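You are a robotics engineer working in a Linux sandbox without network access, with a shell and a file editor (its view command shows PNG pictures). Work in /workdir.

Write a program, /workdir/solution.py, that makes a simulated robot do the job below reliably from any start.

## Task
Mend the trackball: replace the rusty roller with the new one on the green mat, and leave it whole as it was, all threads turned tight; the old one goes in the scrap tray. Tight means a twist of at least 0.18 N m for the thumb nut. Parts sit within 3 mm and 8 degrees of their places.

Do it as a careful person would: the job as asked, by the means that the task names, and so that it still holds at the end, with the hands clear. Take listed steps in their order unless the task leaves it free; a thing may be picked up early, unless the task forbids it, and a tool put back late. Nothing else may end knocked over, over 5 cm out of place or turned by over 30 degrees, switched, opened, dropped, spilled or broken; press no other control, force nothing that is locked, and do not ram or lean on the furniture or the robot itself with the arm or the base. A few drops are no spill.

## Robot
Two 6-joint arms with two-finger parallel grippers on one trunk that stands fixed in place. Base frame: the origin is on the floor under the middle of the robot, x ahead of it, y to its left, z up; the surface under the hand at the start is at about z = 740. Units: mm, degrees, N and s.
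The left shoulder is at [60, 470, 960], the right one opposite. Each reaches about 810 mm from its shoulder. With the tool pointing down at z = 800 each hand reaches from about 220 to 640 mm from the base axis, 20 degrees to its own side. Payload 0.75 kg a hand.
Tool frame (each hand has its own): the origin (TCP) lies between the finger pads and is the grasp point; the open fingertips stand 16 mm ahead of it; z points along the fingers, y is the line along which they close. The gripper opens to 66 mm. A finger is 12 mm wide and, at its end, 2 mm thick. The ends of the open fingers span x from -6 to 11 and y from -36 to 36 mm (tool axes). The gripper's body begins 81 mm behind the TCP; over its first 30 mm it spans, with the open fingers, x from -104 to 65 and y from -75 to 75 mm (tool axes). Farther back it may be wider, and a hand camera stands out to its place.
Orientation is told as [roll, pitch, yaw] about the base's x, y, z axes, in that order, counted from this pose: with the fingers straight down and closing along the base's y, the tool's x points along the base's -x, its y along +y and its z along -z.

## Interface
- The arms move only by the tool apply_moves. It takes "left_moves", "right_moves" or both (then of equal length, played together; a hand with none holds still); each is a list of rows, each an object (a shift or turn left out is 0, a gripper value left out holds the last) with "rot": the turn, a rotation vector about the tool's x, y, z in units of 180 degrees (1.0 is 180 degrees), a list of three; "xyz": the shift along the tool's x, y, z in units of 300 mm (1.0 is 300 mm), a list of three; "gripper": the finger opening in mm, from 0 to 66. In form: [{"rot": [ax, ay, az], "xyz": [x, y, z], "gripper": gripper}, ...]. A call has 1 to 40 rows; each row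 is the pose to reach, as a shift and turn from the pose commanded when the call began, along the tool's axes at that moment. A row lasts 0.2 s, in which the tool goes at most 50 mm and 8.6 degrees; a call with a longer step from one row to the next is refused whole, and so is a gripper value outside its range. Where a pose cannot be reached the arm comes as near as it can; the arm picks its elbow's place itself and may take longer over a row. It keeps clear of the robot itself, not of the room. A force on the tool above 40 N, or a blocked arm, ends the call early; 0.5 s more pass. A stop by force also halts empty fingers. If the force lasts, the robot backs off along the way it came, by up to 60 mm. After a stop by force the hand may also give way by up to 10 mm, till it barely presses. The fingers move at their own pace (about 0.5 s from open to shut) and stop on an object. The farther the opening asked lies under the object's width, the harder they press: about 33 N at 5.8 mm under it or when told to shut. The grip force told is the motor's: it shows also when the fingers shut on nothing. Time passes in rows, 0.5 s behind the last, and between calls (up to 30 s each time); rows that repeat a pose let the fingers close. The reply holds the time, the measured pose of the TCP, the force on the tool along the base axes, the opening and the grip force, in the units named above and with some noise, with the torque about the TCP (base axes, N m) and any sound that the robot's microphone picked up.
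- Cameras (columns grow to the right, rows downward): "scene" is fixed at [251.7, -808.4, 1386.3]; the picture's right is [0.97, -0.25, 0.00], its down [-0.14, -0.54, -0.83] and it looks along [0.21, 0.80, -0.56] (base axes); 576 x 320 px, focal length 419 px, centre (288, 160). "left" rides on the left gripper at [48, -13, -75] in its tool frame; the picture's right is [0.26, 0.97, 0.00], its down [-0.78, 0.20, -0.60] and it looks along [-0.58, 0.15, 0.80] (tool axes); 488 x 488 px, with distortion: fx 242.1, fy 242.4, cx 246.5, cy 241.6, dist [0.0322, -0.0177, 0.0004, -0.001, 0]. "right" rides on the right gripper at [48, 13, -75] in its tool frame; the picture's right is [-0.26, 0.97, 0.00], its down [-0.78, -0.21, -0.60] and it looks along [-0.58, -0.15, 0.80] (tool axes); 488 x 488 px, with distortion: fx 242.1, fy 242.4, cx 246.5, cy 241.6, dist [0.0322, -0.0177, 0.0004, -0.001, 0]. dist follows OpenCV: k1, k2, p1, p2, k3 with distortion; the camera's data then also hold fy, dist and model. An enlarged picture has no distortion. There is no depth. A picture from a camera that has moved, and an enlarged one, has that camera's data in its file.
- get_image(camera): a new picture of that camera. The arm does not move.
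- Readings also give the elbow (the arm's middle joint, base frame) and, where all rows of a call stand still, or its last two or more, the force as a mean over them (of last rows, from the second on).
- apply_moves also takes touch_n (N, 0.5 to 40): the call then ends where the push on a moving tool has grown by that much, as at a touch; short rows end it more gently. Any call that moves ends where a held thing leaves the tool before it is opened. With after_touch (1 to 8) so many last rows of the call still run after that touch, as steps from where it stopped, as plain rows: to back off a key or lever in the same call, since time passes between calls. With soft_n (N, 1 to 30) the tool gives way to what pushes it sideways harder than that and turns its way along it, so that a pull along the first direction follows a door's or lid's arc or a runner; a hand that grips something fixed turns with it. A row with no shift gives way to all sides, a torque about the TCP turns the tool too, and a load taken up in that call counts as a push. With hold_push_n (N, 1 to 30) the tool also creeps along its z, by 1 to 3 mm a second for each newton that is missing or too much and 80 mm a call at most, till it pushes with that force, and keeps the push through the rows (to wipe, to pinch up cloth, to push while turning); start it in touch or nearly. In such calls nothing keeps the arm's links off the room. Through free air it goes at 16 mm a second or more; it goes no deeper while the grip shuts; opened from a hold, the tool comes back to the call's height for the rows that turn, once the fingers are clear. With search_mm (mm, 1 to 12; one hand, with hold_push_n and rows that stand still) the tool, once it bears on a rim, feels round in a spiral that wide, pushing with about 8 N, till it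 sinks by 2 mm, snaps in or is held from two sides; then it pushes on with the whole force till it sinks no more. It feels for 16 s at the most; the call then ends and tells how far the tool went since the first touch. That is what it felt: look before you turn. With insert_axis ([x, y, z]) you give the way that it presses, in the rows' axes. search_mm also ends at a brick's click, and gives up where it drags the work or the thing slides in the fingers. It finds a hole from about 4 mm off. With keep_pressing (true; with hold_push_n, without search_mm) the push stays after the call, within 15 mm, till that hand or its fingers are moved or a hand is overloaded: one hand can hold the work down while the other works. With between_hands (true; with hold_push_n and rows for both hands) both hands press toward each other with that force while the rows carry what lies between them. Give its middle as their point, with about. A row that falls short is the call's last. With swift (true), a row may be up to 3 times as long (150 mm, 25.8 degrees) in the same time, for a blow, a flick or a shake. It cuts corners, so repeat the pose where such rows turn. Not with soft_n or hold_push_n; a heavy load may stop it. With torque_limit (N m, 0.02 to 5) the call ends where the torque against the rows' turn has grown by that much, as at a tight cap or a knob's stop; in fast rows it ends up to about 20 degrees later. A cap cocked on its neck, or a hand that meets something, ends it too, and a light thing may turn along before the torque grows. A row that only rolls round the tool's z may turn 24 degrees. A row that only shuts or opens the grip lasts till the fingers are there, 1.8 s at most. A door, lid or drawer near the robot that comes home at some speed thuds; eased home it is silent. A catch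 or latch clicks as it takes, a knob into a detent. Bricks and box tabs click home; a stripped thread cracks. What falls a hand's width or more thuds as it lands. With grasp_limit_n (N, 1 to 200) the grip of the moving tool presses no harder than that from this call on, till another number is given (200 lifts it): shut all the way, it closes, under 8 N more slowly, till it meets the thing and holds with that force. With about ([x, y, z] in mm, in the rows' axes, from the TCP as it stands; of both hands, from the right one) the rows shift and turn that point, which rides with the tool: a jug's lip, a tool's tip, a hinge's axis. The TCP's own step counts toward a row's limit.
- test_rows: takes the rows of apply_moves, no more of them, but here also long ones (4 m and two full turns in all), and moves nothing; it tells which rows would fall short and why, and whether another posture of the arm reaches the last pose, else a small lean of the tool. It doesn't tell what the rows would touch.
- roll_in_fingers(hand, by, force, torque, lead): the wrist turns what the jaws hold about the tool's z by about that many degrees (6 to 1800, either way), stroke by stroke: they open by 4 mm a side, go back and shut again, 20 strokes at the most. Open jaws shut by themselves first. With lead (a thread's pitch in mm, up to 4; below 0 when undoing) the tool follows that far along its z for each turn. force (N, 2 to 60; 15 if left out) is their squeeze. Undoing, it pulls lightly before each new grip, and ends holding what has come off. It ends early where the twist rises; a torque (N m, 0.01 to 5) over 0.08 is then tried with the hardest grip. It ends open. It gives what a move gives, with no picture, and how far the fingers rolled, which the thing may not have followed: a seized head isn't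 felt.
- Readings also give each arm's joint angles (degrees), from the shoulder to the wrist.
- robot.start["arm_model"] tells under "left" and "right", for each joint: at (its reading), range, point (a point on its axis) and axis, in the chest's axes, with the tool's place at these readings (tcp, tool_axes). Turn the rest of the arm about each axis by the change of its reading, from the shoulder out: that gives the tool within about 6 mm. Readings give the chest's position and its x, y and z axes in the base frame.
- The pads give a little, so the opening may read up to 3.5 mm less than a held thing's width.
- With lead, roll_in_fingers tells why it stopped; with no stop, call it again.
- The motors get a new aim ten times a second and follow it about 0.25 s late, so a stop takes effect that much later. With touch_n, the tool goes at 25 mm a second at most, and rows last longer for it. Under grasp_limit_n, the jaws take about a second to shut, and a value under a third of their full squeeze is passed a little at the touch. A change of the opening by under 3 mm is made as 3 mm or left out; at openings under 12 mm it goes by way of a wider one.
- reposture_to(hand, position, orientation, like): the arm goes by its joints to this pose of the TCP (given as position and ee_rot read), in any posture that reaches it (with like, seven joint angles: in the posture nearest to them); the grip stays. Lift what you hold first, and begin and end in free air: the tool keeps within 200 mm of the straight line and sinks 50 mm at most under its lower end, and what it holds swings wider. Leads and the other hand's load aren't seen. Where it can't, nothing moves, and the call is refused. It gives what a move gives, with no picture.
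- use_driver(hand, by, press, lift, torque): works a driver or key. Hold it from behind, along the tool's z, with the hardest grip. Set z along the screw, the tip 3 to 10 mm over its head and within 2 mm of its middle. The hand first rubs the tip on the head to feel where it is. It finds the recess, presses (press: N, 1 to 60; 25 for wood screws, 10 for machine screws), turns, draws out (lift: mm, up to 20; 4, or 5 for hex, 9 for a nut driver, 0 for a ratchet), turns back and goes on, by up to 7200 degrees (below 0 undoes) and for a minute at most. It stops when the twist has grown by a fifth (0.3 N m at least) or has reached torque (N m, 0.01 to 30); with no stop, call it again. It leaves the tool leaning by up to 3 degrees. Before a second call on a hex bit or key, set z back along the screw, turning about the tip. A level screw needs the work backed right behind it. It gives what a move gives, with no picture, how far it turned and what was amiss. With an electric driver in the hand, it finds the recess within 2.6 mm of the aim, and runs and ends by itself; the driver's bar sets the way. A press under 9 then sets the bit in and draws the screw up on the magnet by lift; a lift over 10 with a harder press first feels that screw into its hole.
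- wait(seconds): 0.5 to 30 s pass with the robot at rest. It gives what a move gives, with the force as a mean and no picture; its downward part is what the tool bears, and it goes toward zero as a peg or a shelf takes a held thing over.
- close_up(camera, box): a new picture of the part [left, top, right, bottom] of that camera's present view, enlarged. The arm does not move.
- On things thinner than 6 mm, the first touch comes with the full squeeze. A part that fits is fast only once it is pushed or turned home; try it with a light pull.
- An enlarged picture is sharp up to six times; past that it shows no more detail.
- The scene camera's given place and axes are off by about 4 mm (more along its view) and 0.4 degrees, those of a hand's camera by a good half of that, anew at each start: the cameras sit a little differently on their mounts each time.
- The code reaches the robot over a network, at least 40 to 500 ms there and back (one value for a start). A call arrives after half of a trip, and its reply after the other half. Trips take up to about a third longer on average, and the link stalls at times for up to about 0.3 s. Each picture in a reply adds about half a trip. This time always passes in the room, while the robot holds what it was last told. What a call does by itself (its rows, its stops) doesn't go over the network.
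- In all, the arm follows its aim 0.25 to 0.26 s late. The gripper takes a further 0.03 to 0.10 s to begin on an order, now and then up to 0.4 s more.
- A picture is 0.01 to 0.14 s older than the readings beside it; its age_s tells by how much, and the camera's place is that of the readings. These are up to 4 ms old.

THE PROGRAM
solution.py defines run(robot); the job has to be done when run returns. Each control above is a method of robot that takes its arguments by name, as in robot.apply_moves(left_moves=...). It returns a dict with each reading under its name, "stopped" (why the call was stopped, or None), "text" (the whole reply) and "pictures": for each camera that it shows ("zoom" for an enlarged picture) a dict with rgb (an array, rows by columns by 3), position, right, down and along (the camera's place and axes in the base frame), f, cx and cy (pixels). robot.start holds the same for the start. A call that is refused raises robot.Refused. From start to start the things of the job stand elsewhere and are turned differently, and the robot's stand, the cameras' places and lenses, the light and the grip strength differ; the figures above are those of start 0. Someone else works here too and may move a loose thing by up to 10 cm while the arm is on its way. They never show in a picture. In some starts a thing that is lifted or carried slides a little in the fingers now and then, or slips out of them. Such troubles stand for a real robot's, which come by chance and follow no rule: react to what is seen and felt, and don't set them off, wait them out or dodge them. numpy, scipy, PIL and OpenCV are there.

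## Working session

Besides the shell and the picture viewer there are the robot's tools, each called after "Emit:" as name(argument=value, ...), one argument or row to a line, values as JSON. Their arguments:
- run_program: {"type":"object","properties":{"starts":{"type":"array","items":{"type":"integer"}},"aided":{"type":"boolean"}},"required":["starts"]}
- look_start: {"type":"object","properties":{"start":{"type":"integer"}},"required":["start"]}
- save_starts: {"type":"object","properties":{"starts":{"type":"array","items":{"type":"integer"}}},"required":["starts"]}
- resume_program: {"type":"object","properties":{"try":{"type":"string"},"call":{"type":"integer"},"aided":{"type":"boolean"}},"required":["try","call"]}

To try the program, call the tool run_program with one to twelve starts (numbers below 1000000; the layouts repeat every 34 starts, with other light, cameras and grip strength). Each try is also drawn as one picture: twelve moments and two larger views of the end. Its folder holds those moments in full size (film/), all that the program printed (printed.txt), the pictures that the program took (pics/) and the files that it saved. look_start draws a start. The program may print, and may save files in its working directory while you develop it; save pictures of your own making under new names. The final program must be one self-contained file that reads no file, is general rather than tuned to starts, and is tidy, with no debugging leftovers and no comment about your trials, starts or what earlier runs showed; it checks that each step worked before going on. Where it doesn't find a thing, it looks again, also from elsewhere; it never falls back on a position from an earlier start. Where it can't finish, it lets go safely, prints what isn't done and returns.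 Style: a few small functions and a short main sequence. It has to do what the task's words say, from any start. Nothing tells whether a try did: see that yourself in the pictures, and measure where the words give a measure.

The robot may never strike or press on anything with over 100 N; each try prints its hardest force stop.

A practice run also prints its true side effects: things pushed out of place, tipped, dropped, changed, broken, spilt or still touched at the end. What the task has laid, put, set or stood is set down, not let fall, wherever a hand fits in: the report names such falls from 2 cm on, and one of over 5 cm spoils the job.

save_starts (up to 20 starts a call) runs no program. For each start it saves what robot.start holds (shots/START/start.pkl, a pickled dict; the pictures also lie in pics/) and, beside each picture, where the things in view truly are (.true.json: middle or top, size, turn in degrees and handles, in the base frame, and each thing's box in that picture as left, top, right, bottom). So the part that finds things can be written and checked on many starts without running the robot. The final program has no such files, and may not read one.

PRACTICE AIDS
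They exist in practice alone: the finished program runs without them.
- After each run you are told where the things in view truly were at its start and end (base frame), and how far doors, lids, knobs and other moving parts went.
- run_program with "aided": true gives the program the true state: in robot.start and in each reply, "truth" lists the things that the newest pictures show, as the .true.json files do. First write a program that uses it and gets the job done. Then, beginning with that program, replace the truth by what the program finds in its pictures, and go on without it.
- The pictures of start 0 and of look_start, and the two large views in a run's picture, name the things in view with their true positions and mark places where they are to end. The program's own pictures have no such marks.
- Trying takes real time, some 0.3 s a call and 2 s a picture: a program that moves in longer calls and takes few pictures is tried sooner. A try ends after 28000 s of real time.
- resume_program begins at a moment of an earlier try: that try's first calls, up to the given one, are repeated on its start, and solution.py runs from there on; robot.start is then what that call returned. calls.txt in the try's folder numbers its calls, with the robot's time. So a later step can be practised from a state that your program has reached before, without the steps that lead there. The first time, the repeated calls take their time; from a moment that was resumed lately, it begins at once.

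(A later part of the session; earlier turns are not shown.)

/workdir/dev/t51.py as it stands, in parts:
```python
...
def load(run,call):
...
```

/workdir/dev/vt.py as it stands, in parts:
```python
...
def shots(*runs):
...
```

```bash
cd /workdir; sed -n 40,125p runs/033_start24/notes.txt | cut -c1-200; python3 - <<'E'
import pickle,numpy as np
S=pickle.load(open('/workdir/runs/033_start24/shots.pkl','rb'))
last={}
for n,side,_,cam,hand,w,j,T in S:
    for name,c,y,t in T or []:
        if 'nut' in name:
            k=name
            if k not in last or np.linalg.norm(np.array(c)-last[k])>8: print(n,side,name,c,y,t,hand[:3,3].round())
            last[k]=np.array(c)
E
```

```text
surround 125 thumb nut l
  see 127 thumb nut  [-18.2  48.9  57.4  -1.9] true [-18.   49.   63.5] 168.0 0
take 134 thumb nut l
  width 24.5 grasp [ -0.3   0.2   2.8   0.1  -0.  -40.1]
set_down 140 l
  see 155 thumb nut  [-99.2 -82.5  -0.4 -14.6] true [-100.   -82.     7.5] 155.0 0
take_off 155 thumb nut cover l
  see 158 cover  [29.8  0.3 47.2 -0.3] true [30.   1.  52.5] -90.0 0
  see 160 cover  [29.6  0.6 47.3 -0.4] true [30.   1.  52.5] -90.0 0
  meas 160 thumb nut [ 77.7 -47.7  50.9  -0.4] true [ 77.  -48.   57.5] -90.0 0
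  -> left cost 31.7 save 0.0 [  0.7  -0.6   6.  -11.8 -13.7 -41.4]
surround 160 thumb nut l
  see 162 thumb nut  [ 77.5 -47.7  50.7  -0.1] true [ 77.  -48.   57.5] -90.0 0
spin 170 l
  see 172 thumb nut  [ 77.8 -47.5  50.8   0.4] true [ 77.  -47.   57.5] 62.0 0
  see 176 thumb nut  [ 78.4 -47.6  51.1   1. ] true [ 78.  -47.   58.5] -177.0 0
  see 186 thumb nut  [ 79.7 -47.5  51.5   0.9] true [ 79.  -47.   58.5] -60.0 0
  see 189 thumb nut  [ 79.6 -47.6  51.9   0.8] true [ 79.  -47.   58.5] 60.0 0
  see 191 thumb nut  [ 79.2 -48.1  52.2   0.9] true [ 79.  -48.   59.5] 180.0 0
  see 194 thumb nut  [ 79.2 -48.2  52.4   1.1] true [ 79.  -48.   59.5] -60.0 0
  see 199 thumb nut  [ 78.9 -47.9  53.2   0.8] true [ 79.  -48.   59.5] 57.0 0
  see 202 thumb nut  [ 78.9 -47.9  53.3   0.8] true [ 78.  -48.   60.5] 179.0 0
  see 204 thumb nut  [ 79.2 -48.3  53.4   1. ] true [ 79.  -48.   60.5] -62.0 0
  see 208 thumb nut  [ 79.1 -48.2  54.    1. ] true [ 79.  -48.   60.5] 59.0 0
  see 210 thumb nut  [ 79.1 -47.9  54.2   1.1] true [ 79.  -48.   61.5] 180.0 0
  see 215 thumb nut  [ 79.2 -47.9  54.7   1.1] true [ 79.  -48.   61.5] -61.0 0
  see 220 thumb nut  [ 79.2 -48.1  55.    1.2] true [ 79.  -48.   61.5] 58.0 0
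  see 225 thumb nut  [ 79.  -47.8  55.5   1.6] true [ 79.  -48.   62.5] 178.0 0
  see 229 thumb nut  [ 78.9 -48.   55.6   2. ] true [ 79.  -48.   62.5] -60.0 0
  see 232 thumb nut  [ 78.7 -48.1  56.1   2.2] true [ 78.  -48.   62.5] 58.0 0
  see 236 thumb nut  [ 78.5 -48.   56.5   1.8] true [ 78.  -48.   63.5] 179.0 0
  see 242 thumb nut  [ 78.6 -48.8  56.6   2.2] true [ 78.  -49.   63.5] -61.0 0
  see 252 thumb nut  [ 78.6 -48.7  56.5   2.5] true [ 78.  -48.   63.5] 52.0 0
  see 255 thumb nut  [ 78.2 -48.   56.7   2.8] true [ 78.  -48.   63.5] 165.0 0
  see 259 thumb nut  NOT FOUND true [ 81.  -45.   64.5] -85.0 32
  see 262 thumb nut  NOT FOUND true [ 86.  -48.   62.5] 38.0 64
  see 269 thumb nut  NOT FOUND true [-100.   -82.     7.5] 155.0 0
  see 275 thumb nut  NOT FOUND true [-100.   -82.     7.5] 155.0 0
  see 279 thumb nut  NOT FOUND true [-100.   -82.     7.5] 155.0 0
  see 289 cover  [30.   0.2 47.4  0.4] true [30.   0.  52.5] -90.0 0
  see 291 cover  [29.9  0.2 47.4  0.4] true [30.   0.  52.5] -90.0 0
  meas 291 thumb nut none true [-100.   -82.     7.5] 155.0 0
  see 293 cover  [30.2  0.1 47.2  0.4] true [30.   0.  52.5] -90.0 0
  meas 293 thumb nut none true [-100.   -82.     7.5] 155.0 0
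  see 295 cover  [30.1  0.3 47.1  0.4] true [30.   0.  52.5] -90.0 0
  meas 295 thumb nut none true [-100.   -82.     7.5] 155.0 0
put_aside 295 thumb nut l
  see 297 thumb nut NUT NOT FOUND true [-100.   -82.     7.5] 155.0 0
  see 299 thumb nut NUT NOT FOUND true [-100.   -82.     7.5] 155.0 0
   jump 301 [ 0.2  0.4 -1.1]
  see 301 thumb nut NUT NOT FOUND true [-100.   -82.     7.5] 155.0 0
  see 305 thumb nut NUT NOT FOUND true [-100.   -82.     7.5] 155.0 0
  see 307 thumb nut NUT NOT FOUND true [-100.   -82.     7.5] 155.0 0
  see 309 thumb nut NUT NOT FOUND true [-100.   -82.     7.5] 155.0 0
  see 313 thumb nut NUT NOT FOUND true [-100.   -82.     7.5] 155.0 0
  see 315 thumb nut NUT NOT FOUND true [-100.   -82.     7.5] 155.0 0
  see 317 thumb nut NUT NOT FOUND true [-100.   -82.     7.5] 155.0 0
  see 325 thumb nut NUT NOT FOUND true [-100.   -82.     7.5] 155.0 0
  see 328 thumb nut NUT NOT FOUND true [-100.   -82.     7.5] 155.0 0
  see 331 thumb nut NUT NOT FOUND true [-100.   -82.     7.5] 155.0 0
  see 334 thumb nut NUT NOT FOUND true [-100.   -82.     7.5] 155.0 0
  see 336 thumb nut NUT NOT FOUND true [-100.   -82.     7.5] 155.0 0
  see 338 thumb nut NUT NOT FOUND true [-100.   -82.     7.5] 155.0 0
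  see 344 thumb nut NUT NOT FOUND true [-100.   -82.     7.5] 155.0 0
  see 346 thumb nut NUT NOT FOUND true [-100.   -82.     7.5] 155.0 0
  see 348 thumb nut NUT NOT FOUND true [-100.   -82.     7.5] 155.0 0
  see 354 thumb nut NUT NOT FOUND true [-100.   -82.     7.5] 155.0 0
  see 356 thumb nut NUT NOT FOUND true [-100.   -82.     7.5] 155.0 0
  see 358 thumb nut NUT NOT FOUND true [-100.   -82.     7.5] 155.0 0
  see 366 thumb nut NUT [ -48.1 -315.5   -6.5  138.2] true [ 165.  -355.     6.5] -90.0 90
put_aside 366 cover r
  see 370 cover  [30.   0.3 47.4  0.4] true [30.   0.  52.5] -90.0 0
  -> left cost 1.6 save 0.2 [  0.1  -0.1   5.4  -2.1  -2.1 -45. ]
surround 372 cover l
  see 375 cover  [30.3  0.3 47.1  0.4] true [30.   0.  52.5] -90.0 0
take 380 cover l
  width 56.0 grasp [ -0.3   0.3   5.5  -2.1  -2.1 -45.1]
set_down 386 l
  see 403 cover  [-46.7 197.9   1.   14.5] true [-47.  198.    6.5] -76.0 0
  see 406 ball ring  [ 84.8 140.3   0.6   0.9] 
bring 406 ball l
  see 408 ball  [29.6 -0.3 14.1  0.2] true [29.   0.  39.5] -89.0 0
  -> left cost 1.4 save 0.2 [  0.3  -0.3  18.4  -2.1  -2.1 -45. ]
surround 408 ball l
  see 410 ball  [29.5 -0.4 14.3  0.5] true [29.   0.  39.5] -89.0 0
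  settle 411 +19 () [ 0.8  0.2  0.3 -0.2 -0.3 -0.1]
1 left thumb nut [447.0, 128.0, 804.0] -90.0 0 [-139.   78.  266.]
1 left thumb nut [543.0, 32.0, 804.0] -90.0 0 [-139.   78.  266.]
2 right thumb nut [447.0, 128.0, 804.0] -90.0 0 [-138. -213.  256.]
2 right thumb nut [543.0, 32.0, 804.0] -90.0 0 [-138. -213.  256.]
7 left thumb nut [447.0, 128.0, 804.0] -90.0 0 [-62. 111. 199.]
7 left thumb nut [543.0, 32.0, 804.0] -90.0 0 [-62. 111. 199.]
9 left thumb nut [447.0, 128.0, 804.0] -90.0 0 [-21. 200. 111.]
9 left thumb nut [543.0, 32.0, 804.0] -90.0 0 [-21. 200. 111.]
11 left thumb nut [447.0, 128.0, 804.0] -90.0 0 [-39. 180.  92.]
11 left thumb nut [543.0, 32.0, 804.0] -90.0 0 [-39. 180.  92.]
13 left thumb nut [447.0, 128.0, 804.0] -90.0 0 [ -2.  63. 127.]
13 left thumb nut [543.0, 32.0, 804.0] -90.0 0 [ -2.  63. 127.]
15 left thumb nut [447.0, 128.0, 804.0] -90.0 0 [-59.  40. 109.]
15 left thumb nut [543.0, 32.0, 804.0] -90.0 0 [-59.  40. 109.]
17 left thumb nut [447.0, 128.0, 804.0] -90.0 0 [-129.   40.  129.]
17 left thumb nut [543.0, 32.0, 804.0] -90.0 0 [-129.   40.  129.]
19 left thumb nut [447.0, 128.0, 804.0] -90.0 0 [ 88.  26. 124.]
19 left thumb nut [543.0, 32.0, 804.0] -90.0 0 [ 88.  26. 124.]
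21 left thumb nut [447.0, 128.0, 804.0] -90.0 0 [-130.  199.  129.]
21 left thumb nut [543.0, 32.0, 804.0] -90.0 0 [-130.  199.  129.]
24 right thumb nut [447.0, 128.0, 804.0] -90.0 0 [ -60. -114.  197.]
24 right thumb nut [543.0, 32.0, 804.0] -90.0 0 [ -60. -114.  197.]
26 right thumb nut [447.0, 128.0, 804.0] -90.0 0 [ -22. -200.  110.]
26 right thumb nut [543.0, 32.0, 804.0] -90.0 0 [ -22. -200.  110.]
28 right thumb nut [447.0, 128.0, 804.0] -90.0 0 [ -39. -181.   89.]
28 right thumb nut [543.0, 32.0, 804.0] -90.0 0 [ -39. -181.   89.]
30 right thumb nut [447.0, 128.0, 804.0] -90.0 0 [ -1. -95. 127.]
30 right thumb nut [543.0, 32.0, 804.0] -90.0 0 [ -1. -95. 127.]
32 right thumb nut [447.0, 128.0, 804.0] -90.0 0 [-59. -49. 107.]
32 right thumb nut [543.0, 32.0, 804.0] -90.0 0 [-59. -49. 107.]
34 right thumb nut [447.0, 128.0, 804.0] -90.0 0 [-130.  -41.  128.]
34 right thumb nut [543.0, 32.0, 804.0] -90.0 0 [-130.  -41.  128.]
36 right thumb nut [447.0, 128.0, 804.0] -90.0 0 [  87. -192.  132.]
36 right thumb nut [543.0, 32.0, 804.0] -90.0 0 [  87. -192.  132.]
38 right thumb nut [447.0, 128.0, 804.0] -90.0 0 [-131. -201.  128.]
38 right thumb nut [543.0, 32.0, 804.0] -90.0 0 [-131. -201.  128.]
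41 left thumb nut [447.0, 128.0, 804.0] -90.0 0 [ 28.   5. 113.]
41 left thumb nut [543.0, 32.0, 804.0] -90.0 0 [ 28.   5. 113.]
44 right thumb nut [447.0, 128.0, 804.0] -90.0 0 [   3. -204.   87.]
44 right thumb nut [543.0, 32.0, 804.0] -90.0 0 [   3. -204.   87.]
47 left thumb nut [447.0, 128.0, 804.0] -90.0 0 [ 31. 114.  88.]
47 left thumb nut [543.0, 32.0, 804.0] -90.0 0 [ 31. 114.  88.]
49 left thumb nut [447.0, 128.0, 804.0] -90.0 0 [ 31. 113.  87.]
49 left thumb nut [543.0, 32.0, 804.0] -90.0 0 [ 31. 113.  87.]
52 left thumb nut [447.0, 128.0, 804.0] -90.0 0 [ 32. 112.  87.]
52 left thumb nut [543.0, 32.0, 804.0] -90.0 0 [ 32. 112.  87.]
54 left thumb nut [447.0, 128.0, 804.0] -90.0 0 [ 81. 139.  87.]
54 left thumb nut [543.0, 32.0, 804.0] -90.0 0 [ 81. 139.  87.]
58 right thumb nut [447.0, 128.0, 804.0] -90.0 0 [ -69. -173.   87.]
58 right thumb nut [543.0, 32.0, 804.0] -90.0 0 [ -69. -173.   87.]
62 left thumb nut [447.0, 128.0, 804.0] -90.0 0 [ 30.   1. 109.]
62 left thumb nut [543.0, 32.0, 804.0] -90.0 0 [ 30.   1. 109.]
64 left thumb nut [447.0, 128.0, 804.0] -90.0 0 [-19.  48.  94.]
64 left thumb nut [543.0, 32.0, 804.0] -90.0 0 [-19.  48.  94.]
66 left thumb nut [447.0, 128.0, 804.0] -90.0 0 [-18.  48.  86.]
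66 left thumb nut [543.0, 32.0, 804.0] -90.0 0 [-18.  48.  86.]
82 left thumb nut [447.0, 128.0, 805.0] 167.0 0 [-17.  48.  57.]
82 left thumb nut [543.0, 32.0, 804.0] -90.0 0 [-17.  48.  57.]
87 left thumb nut [447.0, 128.0, 805.0] 18.0 0 [-18.  49.  55.]
87 left thumb nut [543.0, 32.0, 804.0] -90.0 0 [-18.  49.  55.]
89 left thumb nut [447.0, 128.0, 806.0] -130.0 0 [-18.  48.  55.]
89 left thumb nut [543.0, 32.0, 804.0] -90.0 0 [-18.  48.  55.]
91 left thumb nut [447.0, 128.0, 806.0] 78.0 0 [-18.  49.  55.]
91 left thumb nut [543.0, 32.0, 804.0] -90.0 0 [-18.  49.  55.]
93 left thumb nut [447.0, 128.0, 807.0] -71.0 0 [-17.  48.  55.]
93 left thumb nut [543.0, 32.0, 804.0] -90.0 0 [-17.  48.  55.]
95 left thumb nut [447.0, 128.0, 808.0] 140.0 0 [-18.  49.  54.]
95 left thumb nut [543.0, 32.0, 804.0] -90.0 0 [-18.  49.  54.]
97 left thumb nut [447.0, 129.0, 808.0] -13.0 0 [-18.  48.  55.]
97 left thumb nut [543.0, 32.0, 804.0] -90.0 0 [-18.  48.  55.]
99 left thumb nut [447.0, 129.0, 809.0] -161.0 0 [-18.  48.  55.]
99 left thumb nut [543.0, 32.0, 804.0] -90.0 0 [-18.  48.  55.]
101 left thumb nut [447.0, 129.0, 809.0] 49.0 0 [-18.  49.  55.]
101 left thumb nut [543.0, 32.0, 804.0] -90.0 0 [-18.  49.  55.]
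103 left thumb nut [447.0, 129.0, 810.0] -103.0 0 [-18.  48.  55.]
103 left thumb nut [542.0, 32.0, 804.0] -90.0 0 [-18.  48.  55.]
105 left thumb nut [447.0, 129.0, 810.0] 109.0 0 [-18.  48.  56.]
105 left thumb nut [542.0, 32.0, 804.0] -90.0 0 [-18.  48.  56.]
108 left thumb nut [447.0, 129.0, 810.0] -41.0 0 [-18.  48.  55.]
108 left thumb nut [542.0, 32.0, 804.0] -90.0 0 [-18.  48.  55.]
110 left thumb nut [447.0, 129.0, 810.0] 168.0 0 [-17.  48.  56.]
110 left thumb nut [542.0, 32.0, 804.0] -90.0 0 [-17.  48.  56.]
119 left thumb nut [447.0, 129.0, 810.0] 168.0 0 [ 29.   3. 111.]
119 left thumb nut [542.0, 32.0, 804.0] -90.0 0 [ 29.   3. 111.]
121 left thumb nut [447.0, 129.0, 810.0] 168.0 0 [-19.  49.  95.]
121 left thumb nut [542.0, 32.0, 804.0] -90.0 0 [-19.  49.  95.]
123 left thumb nut [447.0, 129.0, 810.0] 168.0 0 [-21.  52. 113.]
123 left thumb nut [542.0, 32.0, 804.0] -90.0 0 [-21.  52. 113.]
125 left thumb nut [447.0, 129.0, 810.0] 168.0 0 [-100.  -79.   98.]
125 left thumb nut [542.0, 32.0, 804.0] -90.0 0 [-100.  -79.   98.]
127 left thumb nut [447.0, 129.0, 810.0] 168.0 0 [-19.  49.  91.]
127 left thumb nut [542.0, 32.0, 804.0] -90.0 0 [-19.  49.  91.]
155 left thumb nut [365.0, -2.0, 754.0] 155.0 0 [-99. -78.  83.]
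155 left thumb nut [542.0, 32.0, 804.0] -90.0 0 [-99. -78.  83.]
158 left thumb nut [365.0, -2.0, 754.0] 155.0 0 [ 29.   2. 107.]
158 left thumb nut [542.0, 32.0, 804.0] -90.0 0 [ 29.   2. 107.]
160 left thumb nut [365.0, -2.0, 754.0] 155.0 0 [ 76. -44.  86.]
160 left thumb nut [542.0, 32.0, 804.0] -90.0 0 [ 76. -44.  86.]
162 left thumb nut [365.0, -2.0, 754.0] 155.0 0 [ 78. -46.  83.]
162 left thumb nut [542.0, 32.0, 804.0] -90.0 0 [ 78. -46.  83.]
172 left thumb nut [365.0, -2.0, 754.0] 155.0 0 [ 81. -49.  61.]
172 left thumb nut [542.0, 33.0, 804.0] 62.0 0 [ 81. -49.  61.]
176 left thumb nut [365.0, -2.0, 754.0] 155.0 0 [ 82. -51.  67.]
176 left thumb nut [543.0, 33.0, 805.0] -177.0 0 [ 82. -51.  67.]
186 left thumb nut [365.0, -2.0, 754.0] 155.0 0 [ 81. -50.  62.]
186 left thumb nut [544.0, 33.0, 805.0] -60.0 0 [ 81. -50.  62.]
189 left thumb nut [365.0, -2.0, 754.0] 155.0 0 [ 80. -48.  57.]
189 left thumb nut [544.0, 33.0, 805.0] 60.0 0 [ 80. -48.  57.]
191 left thumb nut [365.0, -2.0, 754.0] 155.0 0 [ 80. -49.  60.]
191 left thumb nut [544.0, 32.0, 806.0] 180.0 0 [ 80. -49.  60.]
194 left thumb nut [365.0, -2.0, 754.0] 155.0 0 [ 81. -49.  58.]
194 left thumb nut [544.0, 32.0, 806.0] -60.0 0 [ 81. -49.  58.]
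199 left thumb nut [365.0, -2.0, 754.0] 155.0 0 [ 82. -50.  60.]
199 left thumb nut [544.0, 32.0, 806.0] 57.0 0 [ 82. -50.  60.]
202 left thumb nut [365.0, -2.0, 754.0] 155.0 0 [ 79. -49.  58.]
202 left thumb nut [543.0, 32.0, 807.0] 179.0 0 [ 79. -49.  58.]
204 left thumb nut [365.0, -2.0, 754.0] 155.0 0 [ 81. -50.  60.]
204 left thumb nut [544.0, 32.0, 807.0] -62.0 0 [ 81. -50.  60.]
208 left thumb nut [365.0, -2.0, 754.0] 155.0 0 [ 80. -50.  58.]
208 left thumb nut [544.0, 32.0, 807.0] 59.0 0 [ 80. -50.  58.]
210 left thumb nut [365.0, -2.0, 754.0] 155.0 0 [ 81. -49.  57.]
210 left thumb nut [544.0, 32.0, 808.0] 180.0 0 [ 81. -49.  57.]
215 left thumb nut [365.0, -2.0, 754.0] 155.0 0 [ 80. -50.  60.]
215 left thumb nut [544.0, 32.0, 808.0] -61.0 0 [ 80. -50.  60.]
220 left thumb nut [365.0, -2.0, 754.0] 155.0 0 [ 79. -48.  56.]
220 left thumb nut [544.0, 32.0, 808.0] 58.0 0 [ 79. -48.  56.]
225 left thumb nut [365.0, -2.0, 754.0] 155.0 0 [ 80. -47.  54.]
225 left thumb nut [544.0, 32.0, 809.0] 178.0 0 [ 80. -47.  54.]
229 left thumb nut [365.0, -2.0, 754.0] 155.0 0 [ 80. -49.  60.]
229 left thumb nut [544.0, 32.0, 809.0] -60.0 0 [ 80. -49.  60.]
232 left thumb nut [365.0, -2.0, 754.0] 155.0 0 [ 80. -50.  58.]
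232 left thumb nut [543.0, 32.0, 809.0] 58.0 0 [ 80. -50.  58.]
236 left thumb nut [365.0, -2.0, 754.0] 155.0 0 [ 81. -50.  61.]
236 left thumb nut [543.0, 32.0, 810.0] 179.0 0 [ 81. -50.  61.]
242 left thumb nut [365.0, -2.0, 754.0] 155.0 0 [ 78. -50.  58.]
242 left thumb nut [543.0, 31.0, 810.0] -61.0 0 [ 78. -50.  58.]
252 left thumb nut [365.0, -2.0, 754.0] 155.0 0 [ 82. -49.  60.]
252 left thumb nut [543.0, 32.0, 810.0] 52.0 0 [ 82. -49.  60.]
255 left thumb nut [365.0, -2.0, 754.0] 155.0 0 [ 80. -49.  58.]
255 left thumb nut [543.0, 32.0, 810.0] 165.0 0 [ 80. -49.  58.]
259 left thumb nut [365.0, -2.0, 754.0] 155.0 0 [ 81. -50.  60.]
259 left thumb nut [546.0, 35.0, 811.0] -85.0 32 [ 81. -50.  60.]
262 left thumb nut [365.0, -2.0, 754.0] 155.0 0 [ 80. -49.  61.]
262 left thumb nut [551.0, 32.0, 809.0] 38.0 64 [ 80. -49.  61.]
269 left thumb nut [365.0, -2.0, 754.0] 155.0 0 [ 78. -50.  57.]
269 left thumb nut [630.0, -152.0, 753.0] 90.0 90 [ 78. -50.  57.]
< truncated lines 233-349 >
...55.0 0 [29.  1. 92.]
544 left thumb nut [630.0, -275.0, 753.0] -90.0 90 [29.  1. 92.]
546 left thumb nut [365.0, -2.0, 754.0] 155.0 0 [ 31. 111.  88.]
546 left thumb nut [630.0, -275.0, 753.0] -90.0 90 [ 31. 111.  88.]
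548 left thumb nut [365.0, -2.0, 754.0] 155.0 0 [ 30. 112.  86.]
548 left thumb nut [630.0, -275.0, 753.0] -90.0 90 [ 30. 112.  86.]
551 left thumb nut [365.0, -2.0, 754.0] 155.0 0 [ 30. 112.  85.]
551 left thumb nut [630.0, -275.0, 753.0] -90.0 90 [ 30. 112.  85.]
555 left thumb nut [365.0, -2.0, 754.0] 155.0 0 [ 30. 111.  36.]
555 left thumb nut [630.0, -275.0, 753.0] -90.0 90 [ 30. 111.  36.]
574 left thumb nut [365.0, -2.0, 754.0] 155.0 0 [15. 24. 76.]
574 left thumb nut [630.0, -275.0, 753.0] -90.0 90 [15. 24. 76.]
576 left thumb nut [365.0, -2.0, 754.0] 155.0 0 [16. 22. 38.]
576 left thumb nut [630.0, -275.0, 753.0] -90.0 90 [16. 22. 38.]
592 left thumb nut [365.0, -2.0, 754.0] 155.0 0 [16. 24. 94.]
592 left thumb nut [630.0, -275.0, 753.0] -90.0 90 [16. 24. 94.]
594 left thumb nut [365.0, -2.0, 754.0] 155.0 0 [16. 23. 94.]
594 left thumb nut [630.0, -275.0, 753.0] -90.0 90 [16. 23. 94.]
596 left thumb nut [365.0, -2.0, 754.0] 155.0 0 [15. 24. 94.]
596 left thumb nut [630.0, -275.0, 753.0] -90.0 90 [15. 24. 94.]
598 left thumb nut [365.0, -2.0, 754.0] 155.0 0 [28.  2. 84.]
598 left thumb nut [630.0, -275.0, 753.0] -90.0 90 [28.  2. 84.]
601 left thumb nut [365.0, -2.0, 754.0] 155.0 0 [ 84. 139.  86.]
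601 left thumb nut [630.0, -275.0, 753.0] -90.0 90 [ 84. 139.  86.]
603 left thumb nut [365.0, -2.0, 754.0] 155.0 0 [ 83. 140.  72.]
603 left thumb nut [630.0, -275.0, 753.0] -90.0 90 [ 83. 140.  72.]
629 left thumb nut [365.0, -2.0, 754.0] 155.0 0 [29.  2. 59.]
629 left thumb nut [630.0, -275.0, 753.0] -90.0 90 [29.  2. 59.]
631 left thumb nut [365.0, -2.0, 754.0] 155.0 0 [28.  1. 42.]
631 left thumb nut [630.0, -275.0, 753.0] -90.0 90 [28.  1. 42.]
644 left thumb nut [365.0, -2.0, 754.0] 155.0 0 [27.  1. 94.]
644 left thumb nut [630.0, -275.0, 753.0] -90.0 90 [27.  1. 94.]
646 left thumb nut [365.0, -2.0, 754.0] 155.0 0 [29. -0. 89.]
646 left thumb nut [630.0, -275.0, 753.0] -90.0 90 [29. -0. 89.]
648 left thumb nut [365.0, -2.0, 754.0] 155.0 0 [-48. 197.  88.]
648 left thumb nut [630.0, -275.0, 753.0] -90.0 90 [-48. 197.  88.]
650 left thumb nut [365.0, -2.0, 754.0] 155.0 0 [-46. 198.  37.]
650 left thumb nut [630.0, -275.0, 753.0] -90.0 90 [-46. 198.  37.]
667 left thumb nut [365.0, -2.0, 754.0] 155.0 0 [27.  3. 79.]
667 left thumb nut [630.0, -275.0, 753.0] -90.0 90 [27.  3. 79.]
669 left thumb nut [365.0, -2.0, 754.0] 155.0 0 [28.  3. 74.]
669 left thumb nut [630.0, -275.0, 753.0] -90.0 90 [28.  3. 74.]
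701 left thumb nut [365.0, -2.0, 754.0] 155.0 0 [ 29.   0. 109.]
701 left thumb nut [630.0, -275.0, 753.0] -90.0 90 [ 29.   0. 109.]
703 left thumb nut [365.0, -2.0, 754.0] 155.0 0 [ 29.   0. 107.]
703 left thumb nut [630.0, -275.0, 753.0] -90.0 90 [ 29.   0. 107.]
705 left thumb nut [365.0, -2.0, 754.0] 155.0 0 [-20.  47.  92.]
705 left thumb nut [630.0, -275.0, 753.0] -90.0 90 [-20.  47.  92.]
707 left thumb nut [365.0, -2.0, 754.0] 155.0 0 [-20.  48.  93.]
707 left thumb nut [630.0, -275.0, 753.0] -90.0 90 [-20.  48.  93.]
709 left thumb nut [365.0, -2.0, 754.0] 155.0 0 [-20.  48.  93.]
709 left thumb nut [630.0, -275.0, 753.0] -90.0 90 [-20.  48.  93.]
711 left thumb nut [365.0, -2.0, 754.0] 155.0 0 [-99. -80.  88.]
711 left thumb nut [630.0, -275.0, 753.0] -90.0 90 [-99. -80.  88.]
713 left thumb nut [365.0, -2.0, 754.0] 155.0 0 [-99. -81.  36.]
713 left thumb nut [630.0, -275.0, 753.0] -90.0 90 [-99. -81.  36.]
731 left thumb nut [445.0, 129.0, 826.0] 170.0 0 [-19.  48.  74.]
731 left thumb nut [630.0, -275.0, 753.0] -90.0 90 [-19.  48.  74.]
733 left thumb nut [444.0, 131.0, 822.0] 170.0 1 [-20.  50.  71.]
733 left thumb nut [630.0, -275.0, 753.0] -90.0 90 [-20.  50.  71.]
760 left thumb nut [446.0, 127.0, 810.0] 169.0 0 [ 28.   0. 110.]
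760 left thumb nut [630.0, -275.0, 753.0] -90.0 90 [ 28.   0. 110.]
762 left thumb nut [446.0, 127.0, 810.0] 169.0 0 [-19.  47.  94.]
762 left thumb nut [630.0, -275.0, 753.0] -90.0 90 [-19.  47.  94.]
764 left thumb nut [446.0, 127.0, 810.0] 169.0 0 [-19.  48.  94.]
764 left thumb nut [630.0, -275.0, 753.0] -90.0 90 [-19.  48.  94.]
775 left thumb nut [446.0, 127.0, 809.0] -26.0 0 [-19.  47.  55.]
775 left thumb nut [630.0, -275.0, 753.0] -90.0 90 [-19.  47.  55.]
777 left thumb nut [446.0, 127.0, 809.0] 139.0 0 [-19.  48.  55.]
777 left thumb nut [630.0, -275.0, 753.0] -90.0 90 [-19.  48.  55.]
779 left thumb nut [446.0, 127.0, 808.0] -56.0 0 [-19.  48.  55.]
779 left thumb nut [630.0, -275.0, 753.0] -90.0 90 [-19.  48.  55.]
781 left thumb nut [446.0, 127.0, 808.0] 108.0 0 [-19.  47.  55.]
781 left thumb nut [630.0, -275.0, 753.0] -90.0 90 [-19.  47.  55.]
783 left thumb nut [446.0, 127.0, 807.0] -85.0 0 [-18.  47.  55.]
783 left thumb nut [630.0, -275.0, 753.0] -90.0 90 [-18.  47.  55.]
785 left thumb nut [446.0, 127.0, 807.0] 79.0 0 [-19.  48.  54.]
785 left thumb nut [630.0, -275.0, 753.0] -90.0 90 [-19.  48.  54.]
787 left thumb nut [446.0, 127.0, 806.0] -117.0 0 [-18.  47.  54.]
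787 left thumb nut [630.0, -275.0, 753.0] -90.0 90 [-18.  47.  54.]
789 left thumb nut [446.0, 127.0, 806.0] 48.0 0 [-19.  48.  54.]
789 left thumb nut [630.0, -275.0, 753.0] -90.0 90 [-19.  48.  54.]
791 left thumb nut [446.0, 127.0, 805.0] -149.0 0 [-19.  48.  54.]
791 left thumb nut [630.0, -275.0, 753.0] -90.0 90 [-19.  48.  54.]
793 left thumb nut [446.0, 127.0, 805.0] 15.0 0 [-18.  47.  54.]
793 left thumb nut [630.0, -275.0, 753.0] -90.0 90 [-18.  47.  54.]
801 left thumb nut [446.0, 127.0, 804.0] -65.0 0 [-19.  48.  54.]
801 left thumb nut [630.0, -275.0, 753.0] -90.0 90 [-19.  48.  54.]
812 left thumb nut [446.0, 128.0, 804.0] -145.0 0 [-18.  46.  55.]
812 left thumb nut [630.0, -275.0, 753.0] -90.0 90 [-18.  46.  55.]
825 left thumb nut [446.0, 127.0, 804.0] 146.0 0 [-20.  48.  53.]
825 left thumb nut [630.0, -275.0, 753.0] -90.0 90 [-20.  48.  53.]
835 left thumb nut [446.0, 127.0, 804.0] 138.0 0 [-19.  46.  56.]
835 left thumb nut [630.0, -275.0, 753.0] -90.0 90 [-19.  46.  56.]
845 left thumb nut [446.0, 128.0, 804.0] 135.0 0 [-18.  47.  54.]
845 left thumb nut [630.0, -275.0, 753.0] -90.0 90 [-18.  47.  54.]
850 left thumb nut [446.0, 128.0, 804.0] 133.0 0 [-20.  47.  54.]
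850 left thumb nut [630.0, -275.0, 753.0] -90.0 90 [-20.  47.  54.]
856 left thumb nut [447.0, 128.0, 804.0] 132.0 0 [-19.  48.  55.]
856 left thumb nut [630.0, -275.0, 753.0] -90.0 90 [-19.  48.  55.]
867 left thumb nut [447.0, 128.0, 804.0] 132.0 0 [ 28.   2. 109.]
867 left thumb nut [630.0, -275.0, 753.0] -90.0 90 [ 28.   2. 109.]
869 left thumb nut [447.0, 128.0, 804.0] 132.0 0 [-19.  49.  93.]
869 left thumb nut [630.0, -275.0, 753.0] -90.0 90 [-19.  49.  93.]
871 left thumb nut [447.0, 128.0, 804.0] 132.0 0 [ 30.   1. 115.]
871 left thumb nut [630.0, -275.0, 753.0] -90.0 90 [ 30.   1. 115.]
873 left thumb nut [447.0, 128.0, 804.0] 132.0 0 [ 77. -46.  91.]
873 left thumb nut [630.0, -275.0, 753.0] -90.0 90 [ 77. -46.  91.]
875 left thumb nut [447.0, 128.0, 804.0] 132.0 0 [ 76. -47.  89.]
875 left thumb nut [630.0, -275.0, 753.0] -90.0 90 [ 76. -47.  89.]
877 left thumb nut [447.0, 128.0, 804.0] 132.0 0 [ 75. -46.  86.]
877 left thumb nut [630.0, -275.0, 753.0] -90.0 90 [ 75. -46.  86.]
882 right thumb nut [447.0, 128.0, 804.0] 132.0 0 [ -49. -317.   85.]
882 right thumb nut [630.0, -275.0, 753.0] -90.0 90 [ -49. -317.   85.]
885 right thumb nut [447.0, 128.0, 804.0] 132.0 0 [-99. -84. 102.]
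885 right thumb nut [630.0, -275.0, 753.0] -90.0 90 [-99. -84. 102.]
888 right thumb nut [447.0, 128.0, 804.0] 132.0 0 [ -48. -315.   31.]
888 right thumb nut [630.0, -275.0, 753.0] -90.0 90 [ -48. -315.   31.]
899 left thumb nut [447.0, 128.0, 804.0] 132.0 0 [ 30.   2. 109.]
899 left thumb nut [630.0, -275.0, 753.0] -90.0 90 [ 30.   2. 109.]
901 left thumb nut [447.0, 128.0, 804.0] 132.0 0 [ 77. -46.  93.]
901 left thumb nut [630.0, -275.0, 753.0] -90.0 90 [ 77. -46.  93.]
903 left thumb nut [447.0, 128.0, 804.0] 132.0 0 [ 78. -48.  93.]
903 left thumb nut [630.0, -275.0, 753.0] -90.0 90 [ 78. -48.  93.]
905 left thumb nut [447.0, 128.0, 804.0] 132.0 0 [ 76. -46.  91.]
905 left thumb nut [630.0, -275.0, 753.0] -90.0 90 [ 76. -46.  91.]
909 right thumb nut [447.0, 128.0, 804.0] 132.0 0 [ -50. -318.   84.]
909 right thumb nut [630.0, -275.0, 753.0] -90.0 90 [ -50. -318.   84.]
913 right thumb nut [447.0, 128.0, 804.0] 132.0 0 [ -48. -317.   86.]
913 right thumb nut [630.0, -275.0, 753.0] -90.0 90 [ -48. -317.   86.]
916 right thumb nut [447.0, 128.0, 804.0] 132.0 0 [-98. -86.  97.]
916 right thumb nut [630.0, -275.0, 753.0] -90.0 90 [-98. -86.  97.]
919 right thumb nut [447.0, 128.0, 804.0] 132.0 0 [ -53. -316.   29.]
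919 right thumb nut [630.0, -275.0, 753.0] -90.0 90 [ -53. -316.   29.]
929 left thumb nut [447.0, 128.0, 804.0] 132.0 0 [ 30.   1. 111.]
929 left thumb nut [630.0, -275.0, 753.0] -90.0 90 [ 30.   1. 111.]
931 left thumb nut [447.0, 128.0, 804.0] 132.0 0 [ 77. -46.  91.]
931 left thumb nut [630.0, -275.0, 753.0] -90.0 90 [ 77. -46.  91.]
933 left thumb nut [447.0, 128.0, 804.0] 132.0 0 [ 77. -47.  95.]
933 left thumb nut [630.0, -275.0, 753.0] -90.0 90 [ 77. -47.  95.]
935 left thumb nut [447.0, 128.0, 804.0] 132.0 0 [ 76. -46.  89.]
935 left thumb nut [630.0, -275.0, 753.0] -90.0 90 [ 76. -46.  89.]
939 right thumb nut [447.0, 128.0, 804.0] 132.0 0 [ -49. -316.   85.]
939 right thumb nut [630.0, -275.0, 753.0] -90.0 90 [ -49. -316.   85.]
943 right thumb nut [447.0, 128.0, 804.0] 132.0 0 [ -48. -316.   86.]
943 right thumb nut [630.0, -275.0, 753.0] -90.0 90 [ -48. -316.   86.]
946 right thumb nut [447.0, 128.0, 804.0] 132.0 0 [-98. -85. 101.]
946 right thumb nut [630.0, -275.0, 753.0] -90.0 90 [-98. -85. 101.]
949 right thumb nut [447.0, 128.0, 804.0] 132.0 0 [ -52. -315.   29.]
949 right thumb nut [630.0, -275.0, 753.0] -90.0 90 [ -52. -315.   29.]
959 left thumb nut [447.0, 128.0, 804.0] 132.0 0 [ 29.   2. 109.]
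959 left thumb nut [630.0, -275.0, 753.0] -90.0 90 [ 29.   2. 109.]
961 left thumb nut [447.0, 128.0, 804.0] 132.0 0 [ 77. -48.  94.]
961 left thumb nut [630.0, -275.0, 753.0] -90.0 90 [ 77. -48.  94.]
963 left thumb nut [447.0, 128.0, 804.0] 132.0 0 [ 77. -47.  90.]
963 left thumb nut [630.0, -275.0, 753.0] -90.0 90 [ 77. -47.  90.]
965 left thumb nut [447.0, 128.0, 804.0] 132.0 0 [ 77. -47.  90.]
965 left thumb nut [630.0, -275.0, 753.0] -90.0 90 [ 77. -47.  90.]
969 right thumb nut [447.0, 128.0, 804.0] 132.0 0 [ -47. -317.   86.]
969 right thumb nut [630.0, -275.0, 753.0] -90.0 90 [ -47. -317.   86.]
972 right thumb nut [447.0, 128.0, 804.0] 132.0 0 [-99. -85.  98.]
972 right thumb nut [630.0, -275.0, 753.0] -90.0 90 [-99. -85.  98.]
975 right thumb nut [447.0, 128.0, 804.0] 132.0 0 [ -48. -315.   31.]
975 right thumb nut [630.0, -275.0, 753.0] -90.0 90 [ -48. -315.   31.]
986 left thumb nut [447.0, 128.0, 804.0] 132.0 0 [ 32.   1. 114.]
986 left thumb nut [630.0, -275.0, 753.0] -90.0 90 [ 32.   1. 114.]
988 left thumb nut [447.0, 128.0, 804.0] 132.0 0 [ 77. -47.  90.]
988 left thumb nut [630.0, -275.0, 753.0] -90.0 90 [ 77. -47.  90.]
990 left thumb nut [447.0, 128.0, 804.0] 132.0 0 [ 76. -48.  90.]
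990 left thumb nut [630.0, -275.0, 753.0] -90.0 90 [ 76. -48.  90.]
992 left thumb nut [447.0, 128.0, 804.0] 132.0 0 [ 76. -47.  87.]
992 left thumb nut [630.0, -275.0, 753.0] -90.0 90 [ 76. -47.  87.]
997 right thumb nut [447.0, 128.0, 804.0] 132.0 0 [ -49. -316.   83.]
997 right thumb nut [630.0, -275.0, 753.0] -90.0 90 [ -49. -316.   83.]
1000 right thumb nut [447.0, 128.0, 804.0] 132.0 0 [-98. -86. 100.]
1000 right thumb nut [630.0, -275.0, 753.0] -90.0 90 [-98. -86. 100.]
1003 right thumb nut [447.0, 128.0, 804.0] 132.0 0 [ -51. -314.   30.]
1003 right thumb nut [630.0, -275.0, 753.0] -90.0 90 [ -51. -314.   30.]
1013 left thumb nut [447.0, 128.0, 804.0] 132.0 0 [ 29.   2. 111.]
1013 left thumb nut [630.0, -275.0, 753.0] -90.0 90 [ 29.   2. 111.]
1015 left thumb nut [447.0, 128.0, 804.0] 132.0 0 [ 76. -47.  92.]
1015 left thumb nut [630.0, -275.0, 753.0] -90.0 90 [ 76. -47.  92.]
1017 left thumb nut [447.0, 128.0, 804.0] 132.0 0 [ 76. -47.  90.]
1017 left thumb nut [630.0, -275.0, 753.0] -90.0 90 [ 76. -47.  90.]
1019 left thumb nut [447.0, 128.0, 804.0] 132.0 0 [ 76. -47.  88.]
1019 left thumb nut [630.0, -275.0, 753.0] -90.0 90 [ 76. -47.  88.]
1023 right thumb nut [447.0, 128.0, 804.0] 132.0 0 [ -48. -317.   86.]
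1023 right thumb nut [630.0, -275.0, 753.0] -90.0 90 [ -48. -317.   86.]
1027 right thumb nut [447.0, 128.0, 804.0] 132.0 0 [ -47. -316.   86.]
1027 right thumb nut [630.0, -275.0, 753.0] -90.0 90 [ -47. -316.   86.]
1031 right thumb nut [447.0, 128.0, 804.0] 132.0 0 [ -47. -315.   86.]
1031 right thumb nut [630.0, -275.0, 753.0] -90.0 90 [ -47. -315.   86.]
1034 right thumb nut [447.0, 128.0, 804.0] 132.0 0 [ -49. -317.   94.]
1034 right thumb nut [630.0, -275.0, 753.0] -90.0 90 [ -49. -317.   94.]
1037 right thumb nut [447.0, 128.0, 804.0] 132.0 0 [-103. -330.   87.]
1037 right thumb nut [630.0, -275.0, 753.0] -90.0 90 [-103. -330.   87.]
1041 right thumb nut [447.0, 128.0, 804.0] 132.0 0 [-103. -330.   87.]
1041 right thumb nut [630.0, -275.0, 753.0] -90.0 90 [-103. -330.   87.]
1045 right thumb nut [447.0, 128.0, 804.0] 132.0 0 [-103. -331.   86.]
1045 right thumb nut [630.0, -275.0, 753.0] -90.0 90 [-103. -331.   86.]
1048 right thumb nut [447.0, 128.0, 804.0] 132.0 0 [ -12. -242.  100.]
1048 right thumb nut [630.0, -275.0, 753.0] -90.0 90 [ -12. -242.  100.]
1051 right thumb nut [447.0, 128.0, 804.0] 132.0 0 [ -49. -315.   87.]
1051 right thumb nut [630.0, -275.0, 753.0] -90.0 90 [ -49. -315.   87.]
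1053 right thumb nut [447.0, 128.0, 804.0] 132.0 0 [-98. -84.  97.]
1053 right thumb nut [630.0, -275.0, 753.0] -90.0 90 [-98. -84.  97.]
1056 right thumb nut [447.0, 128.0, 804.0] 132.0 0 [ -51. -316.   32.]
1056 right thumb nut [630.0, -275.0, 753.0] -90.0 90 [ -51. -316.   32.]
1067 left thumb nut [447.0, 128.0, 804.0] 132.0 0 [ 28.   3. 109.]
1067 left thumb nut [630.0, -275.0, 753.0] -90.0 90 [ 28.   3. 109.]
1069 left thumb nut [447.0, 128.0, 804.0] 132.0 0 [ 77. -46.  87.]
1069 left thumb nut [630.0, -275.0, 753.0] -90.0 90 [ 77. -46.  87.]
1072 left thumb nut [447.0, 128.0, 804.0] 132.0 0 [ 76. -47.  87.]
1072 left thumb nut [630.0, -275.0, 753.0] -90.0 90 [ 76. -47.  87.]
1074 left thumb nut [447.0, 128.0, 804.0] 132.0 0 [ 77. -48.  90.]
1074 left thumb nut [630.0, -275.0, 753.0] -90.0 90 [ 77. -48.  90.]
1078 right thumb nut [447.0, 128.0, 804.0] 132.0 0 [ -50. -317.   86.]
1078 right thumb nut [630.0, -275.0, 753.0] -90.0 90 [ -50. -317.   86.]
1081 right thumb nut [447.0, 128.0, 804.0] 132.0 0 [-99. -84. 100.]
1081 right thumb nut [630.0, -275.0, 753.0] -90.0 90 [-99. -84. 100.]
1084 right thumb nut [447.0, 128.0, 804.0] 132.0 0 [ -51. -316.   32.]
1084 right thumb nut [630.0, -275.0, 753.0] -90.0 90 [ -51. -316.   32.]
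```

```bash
cd /workdir; ls runs/033_start24 | grep -v look_; cat dev/m.py; python3 dev/m.py 033_start24 480 882 888 913 919
```

```text
calls.txt
film
film.png
log.pkl
notes.txt
path.pkl
pics
printed.txt
shots.pkl
snaps.pkl
solution.py
import sys,cv2,numpy as np,glob
run=sys.argv[1]; size=int(sys.argv[2]); ims=[]
for n in sys.argv[3:]:
    r=run
    if ':' in n: r,n=n.split(':')
    im=cv2.resize(cv2.imread(f'/workdir/runs/{r}/look_{int(n):04d}.png'),(size,size),interpolation=cv2.INTER_AREA); cv2.putText(im,n,(3,14),0,.5,(255,0,255),1); ims.append(im)
k=max(1,1500//size); k=min(k,len(ims))
while len(ims)%k: ims.append(ims[0]*0)
cv2.imwrite('/workdir/view/a.png',np.vstack([np.hstack(ims[i:i+k]) for i in range(0,len(ims),k)]))
```

```bash
cd /workdir; python3 dev/m.py 033_start24 370 252 255 259 262 366 882 888 913
```

```text
(no output)
```

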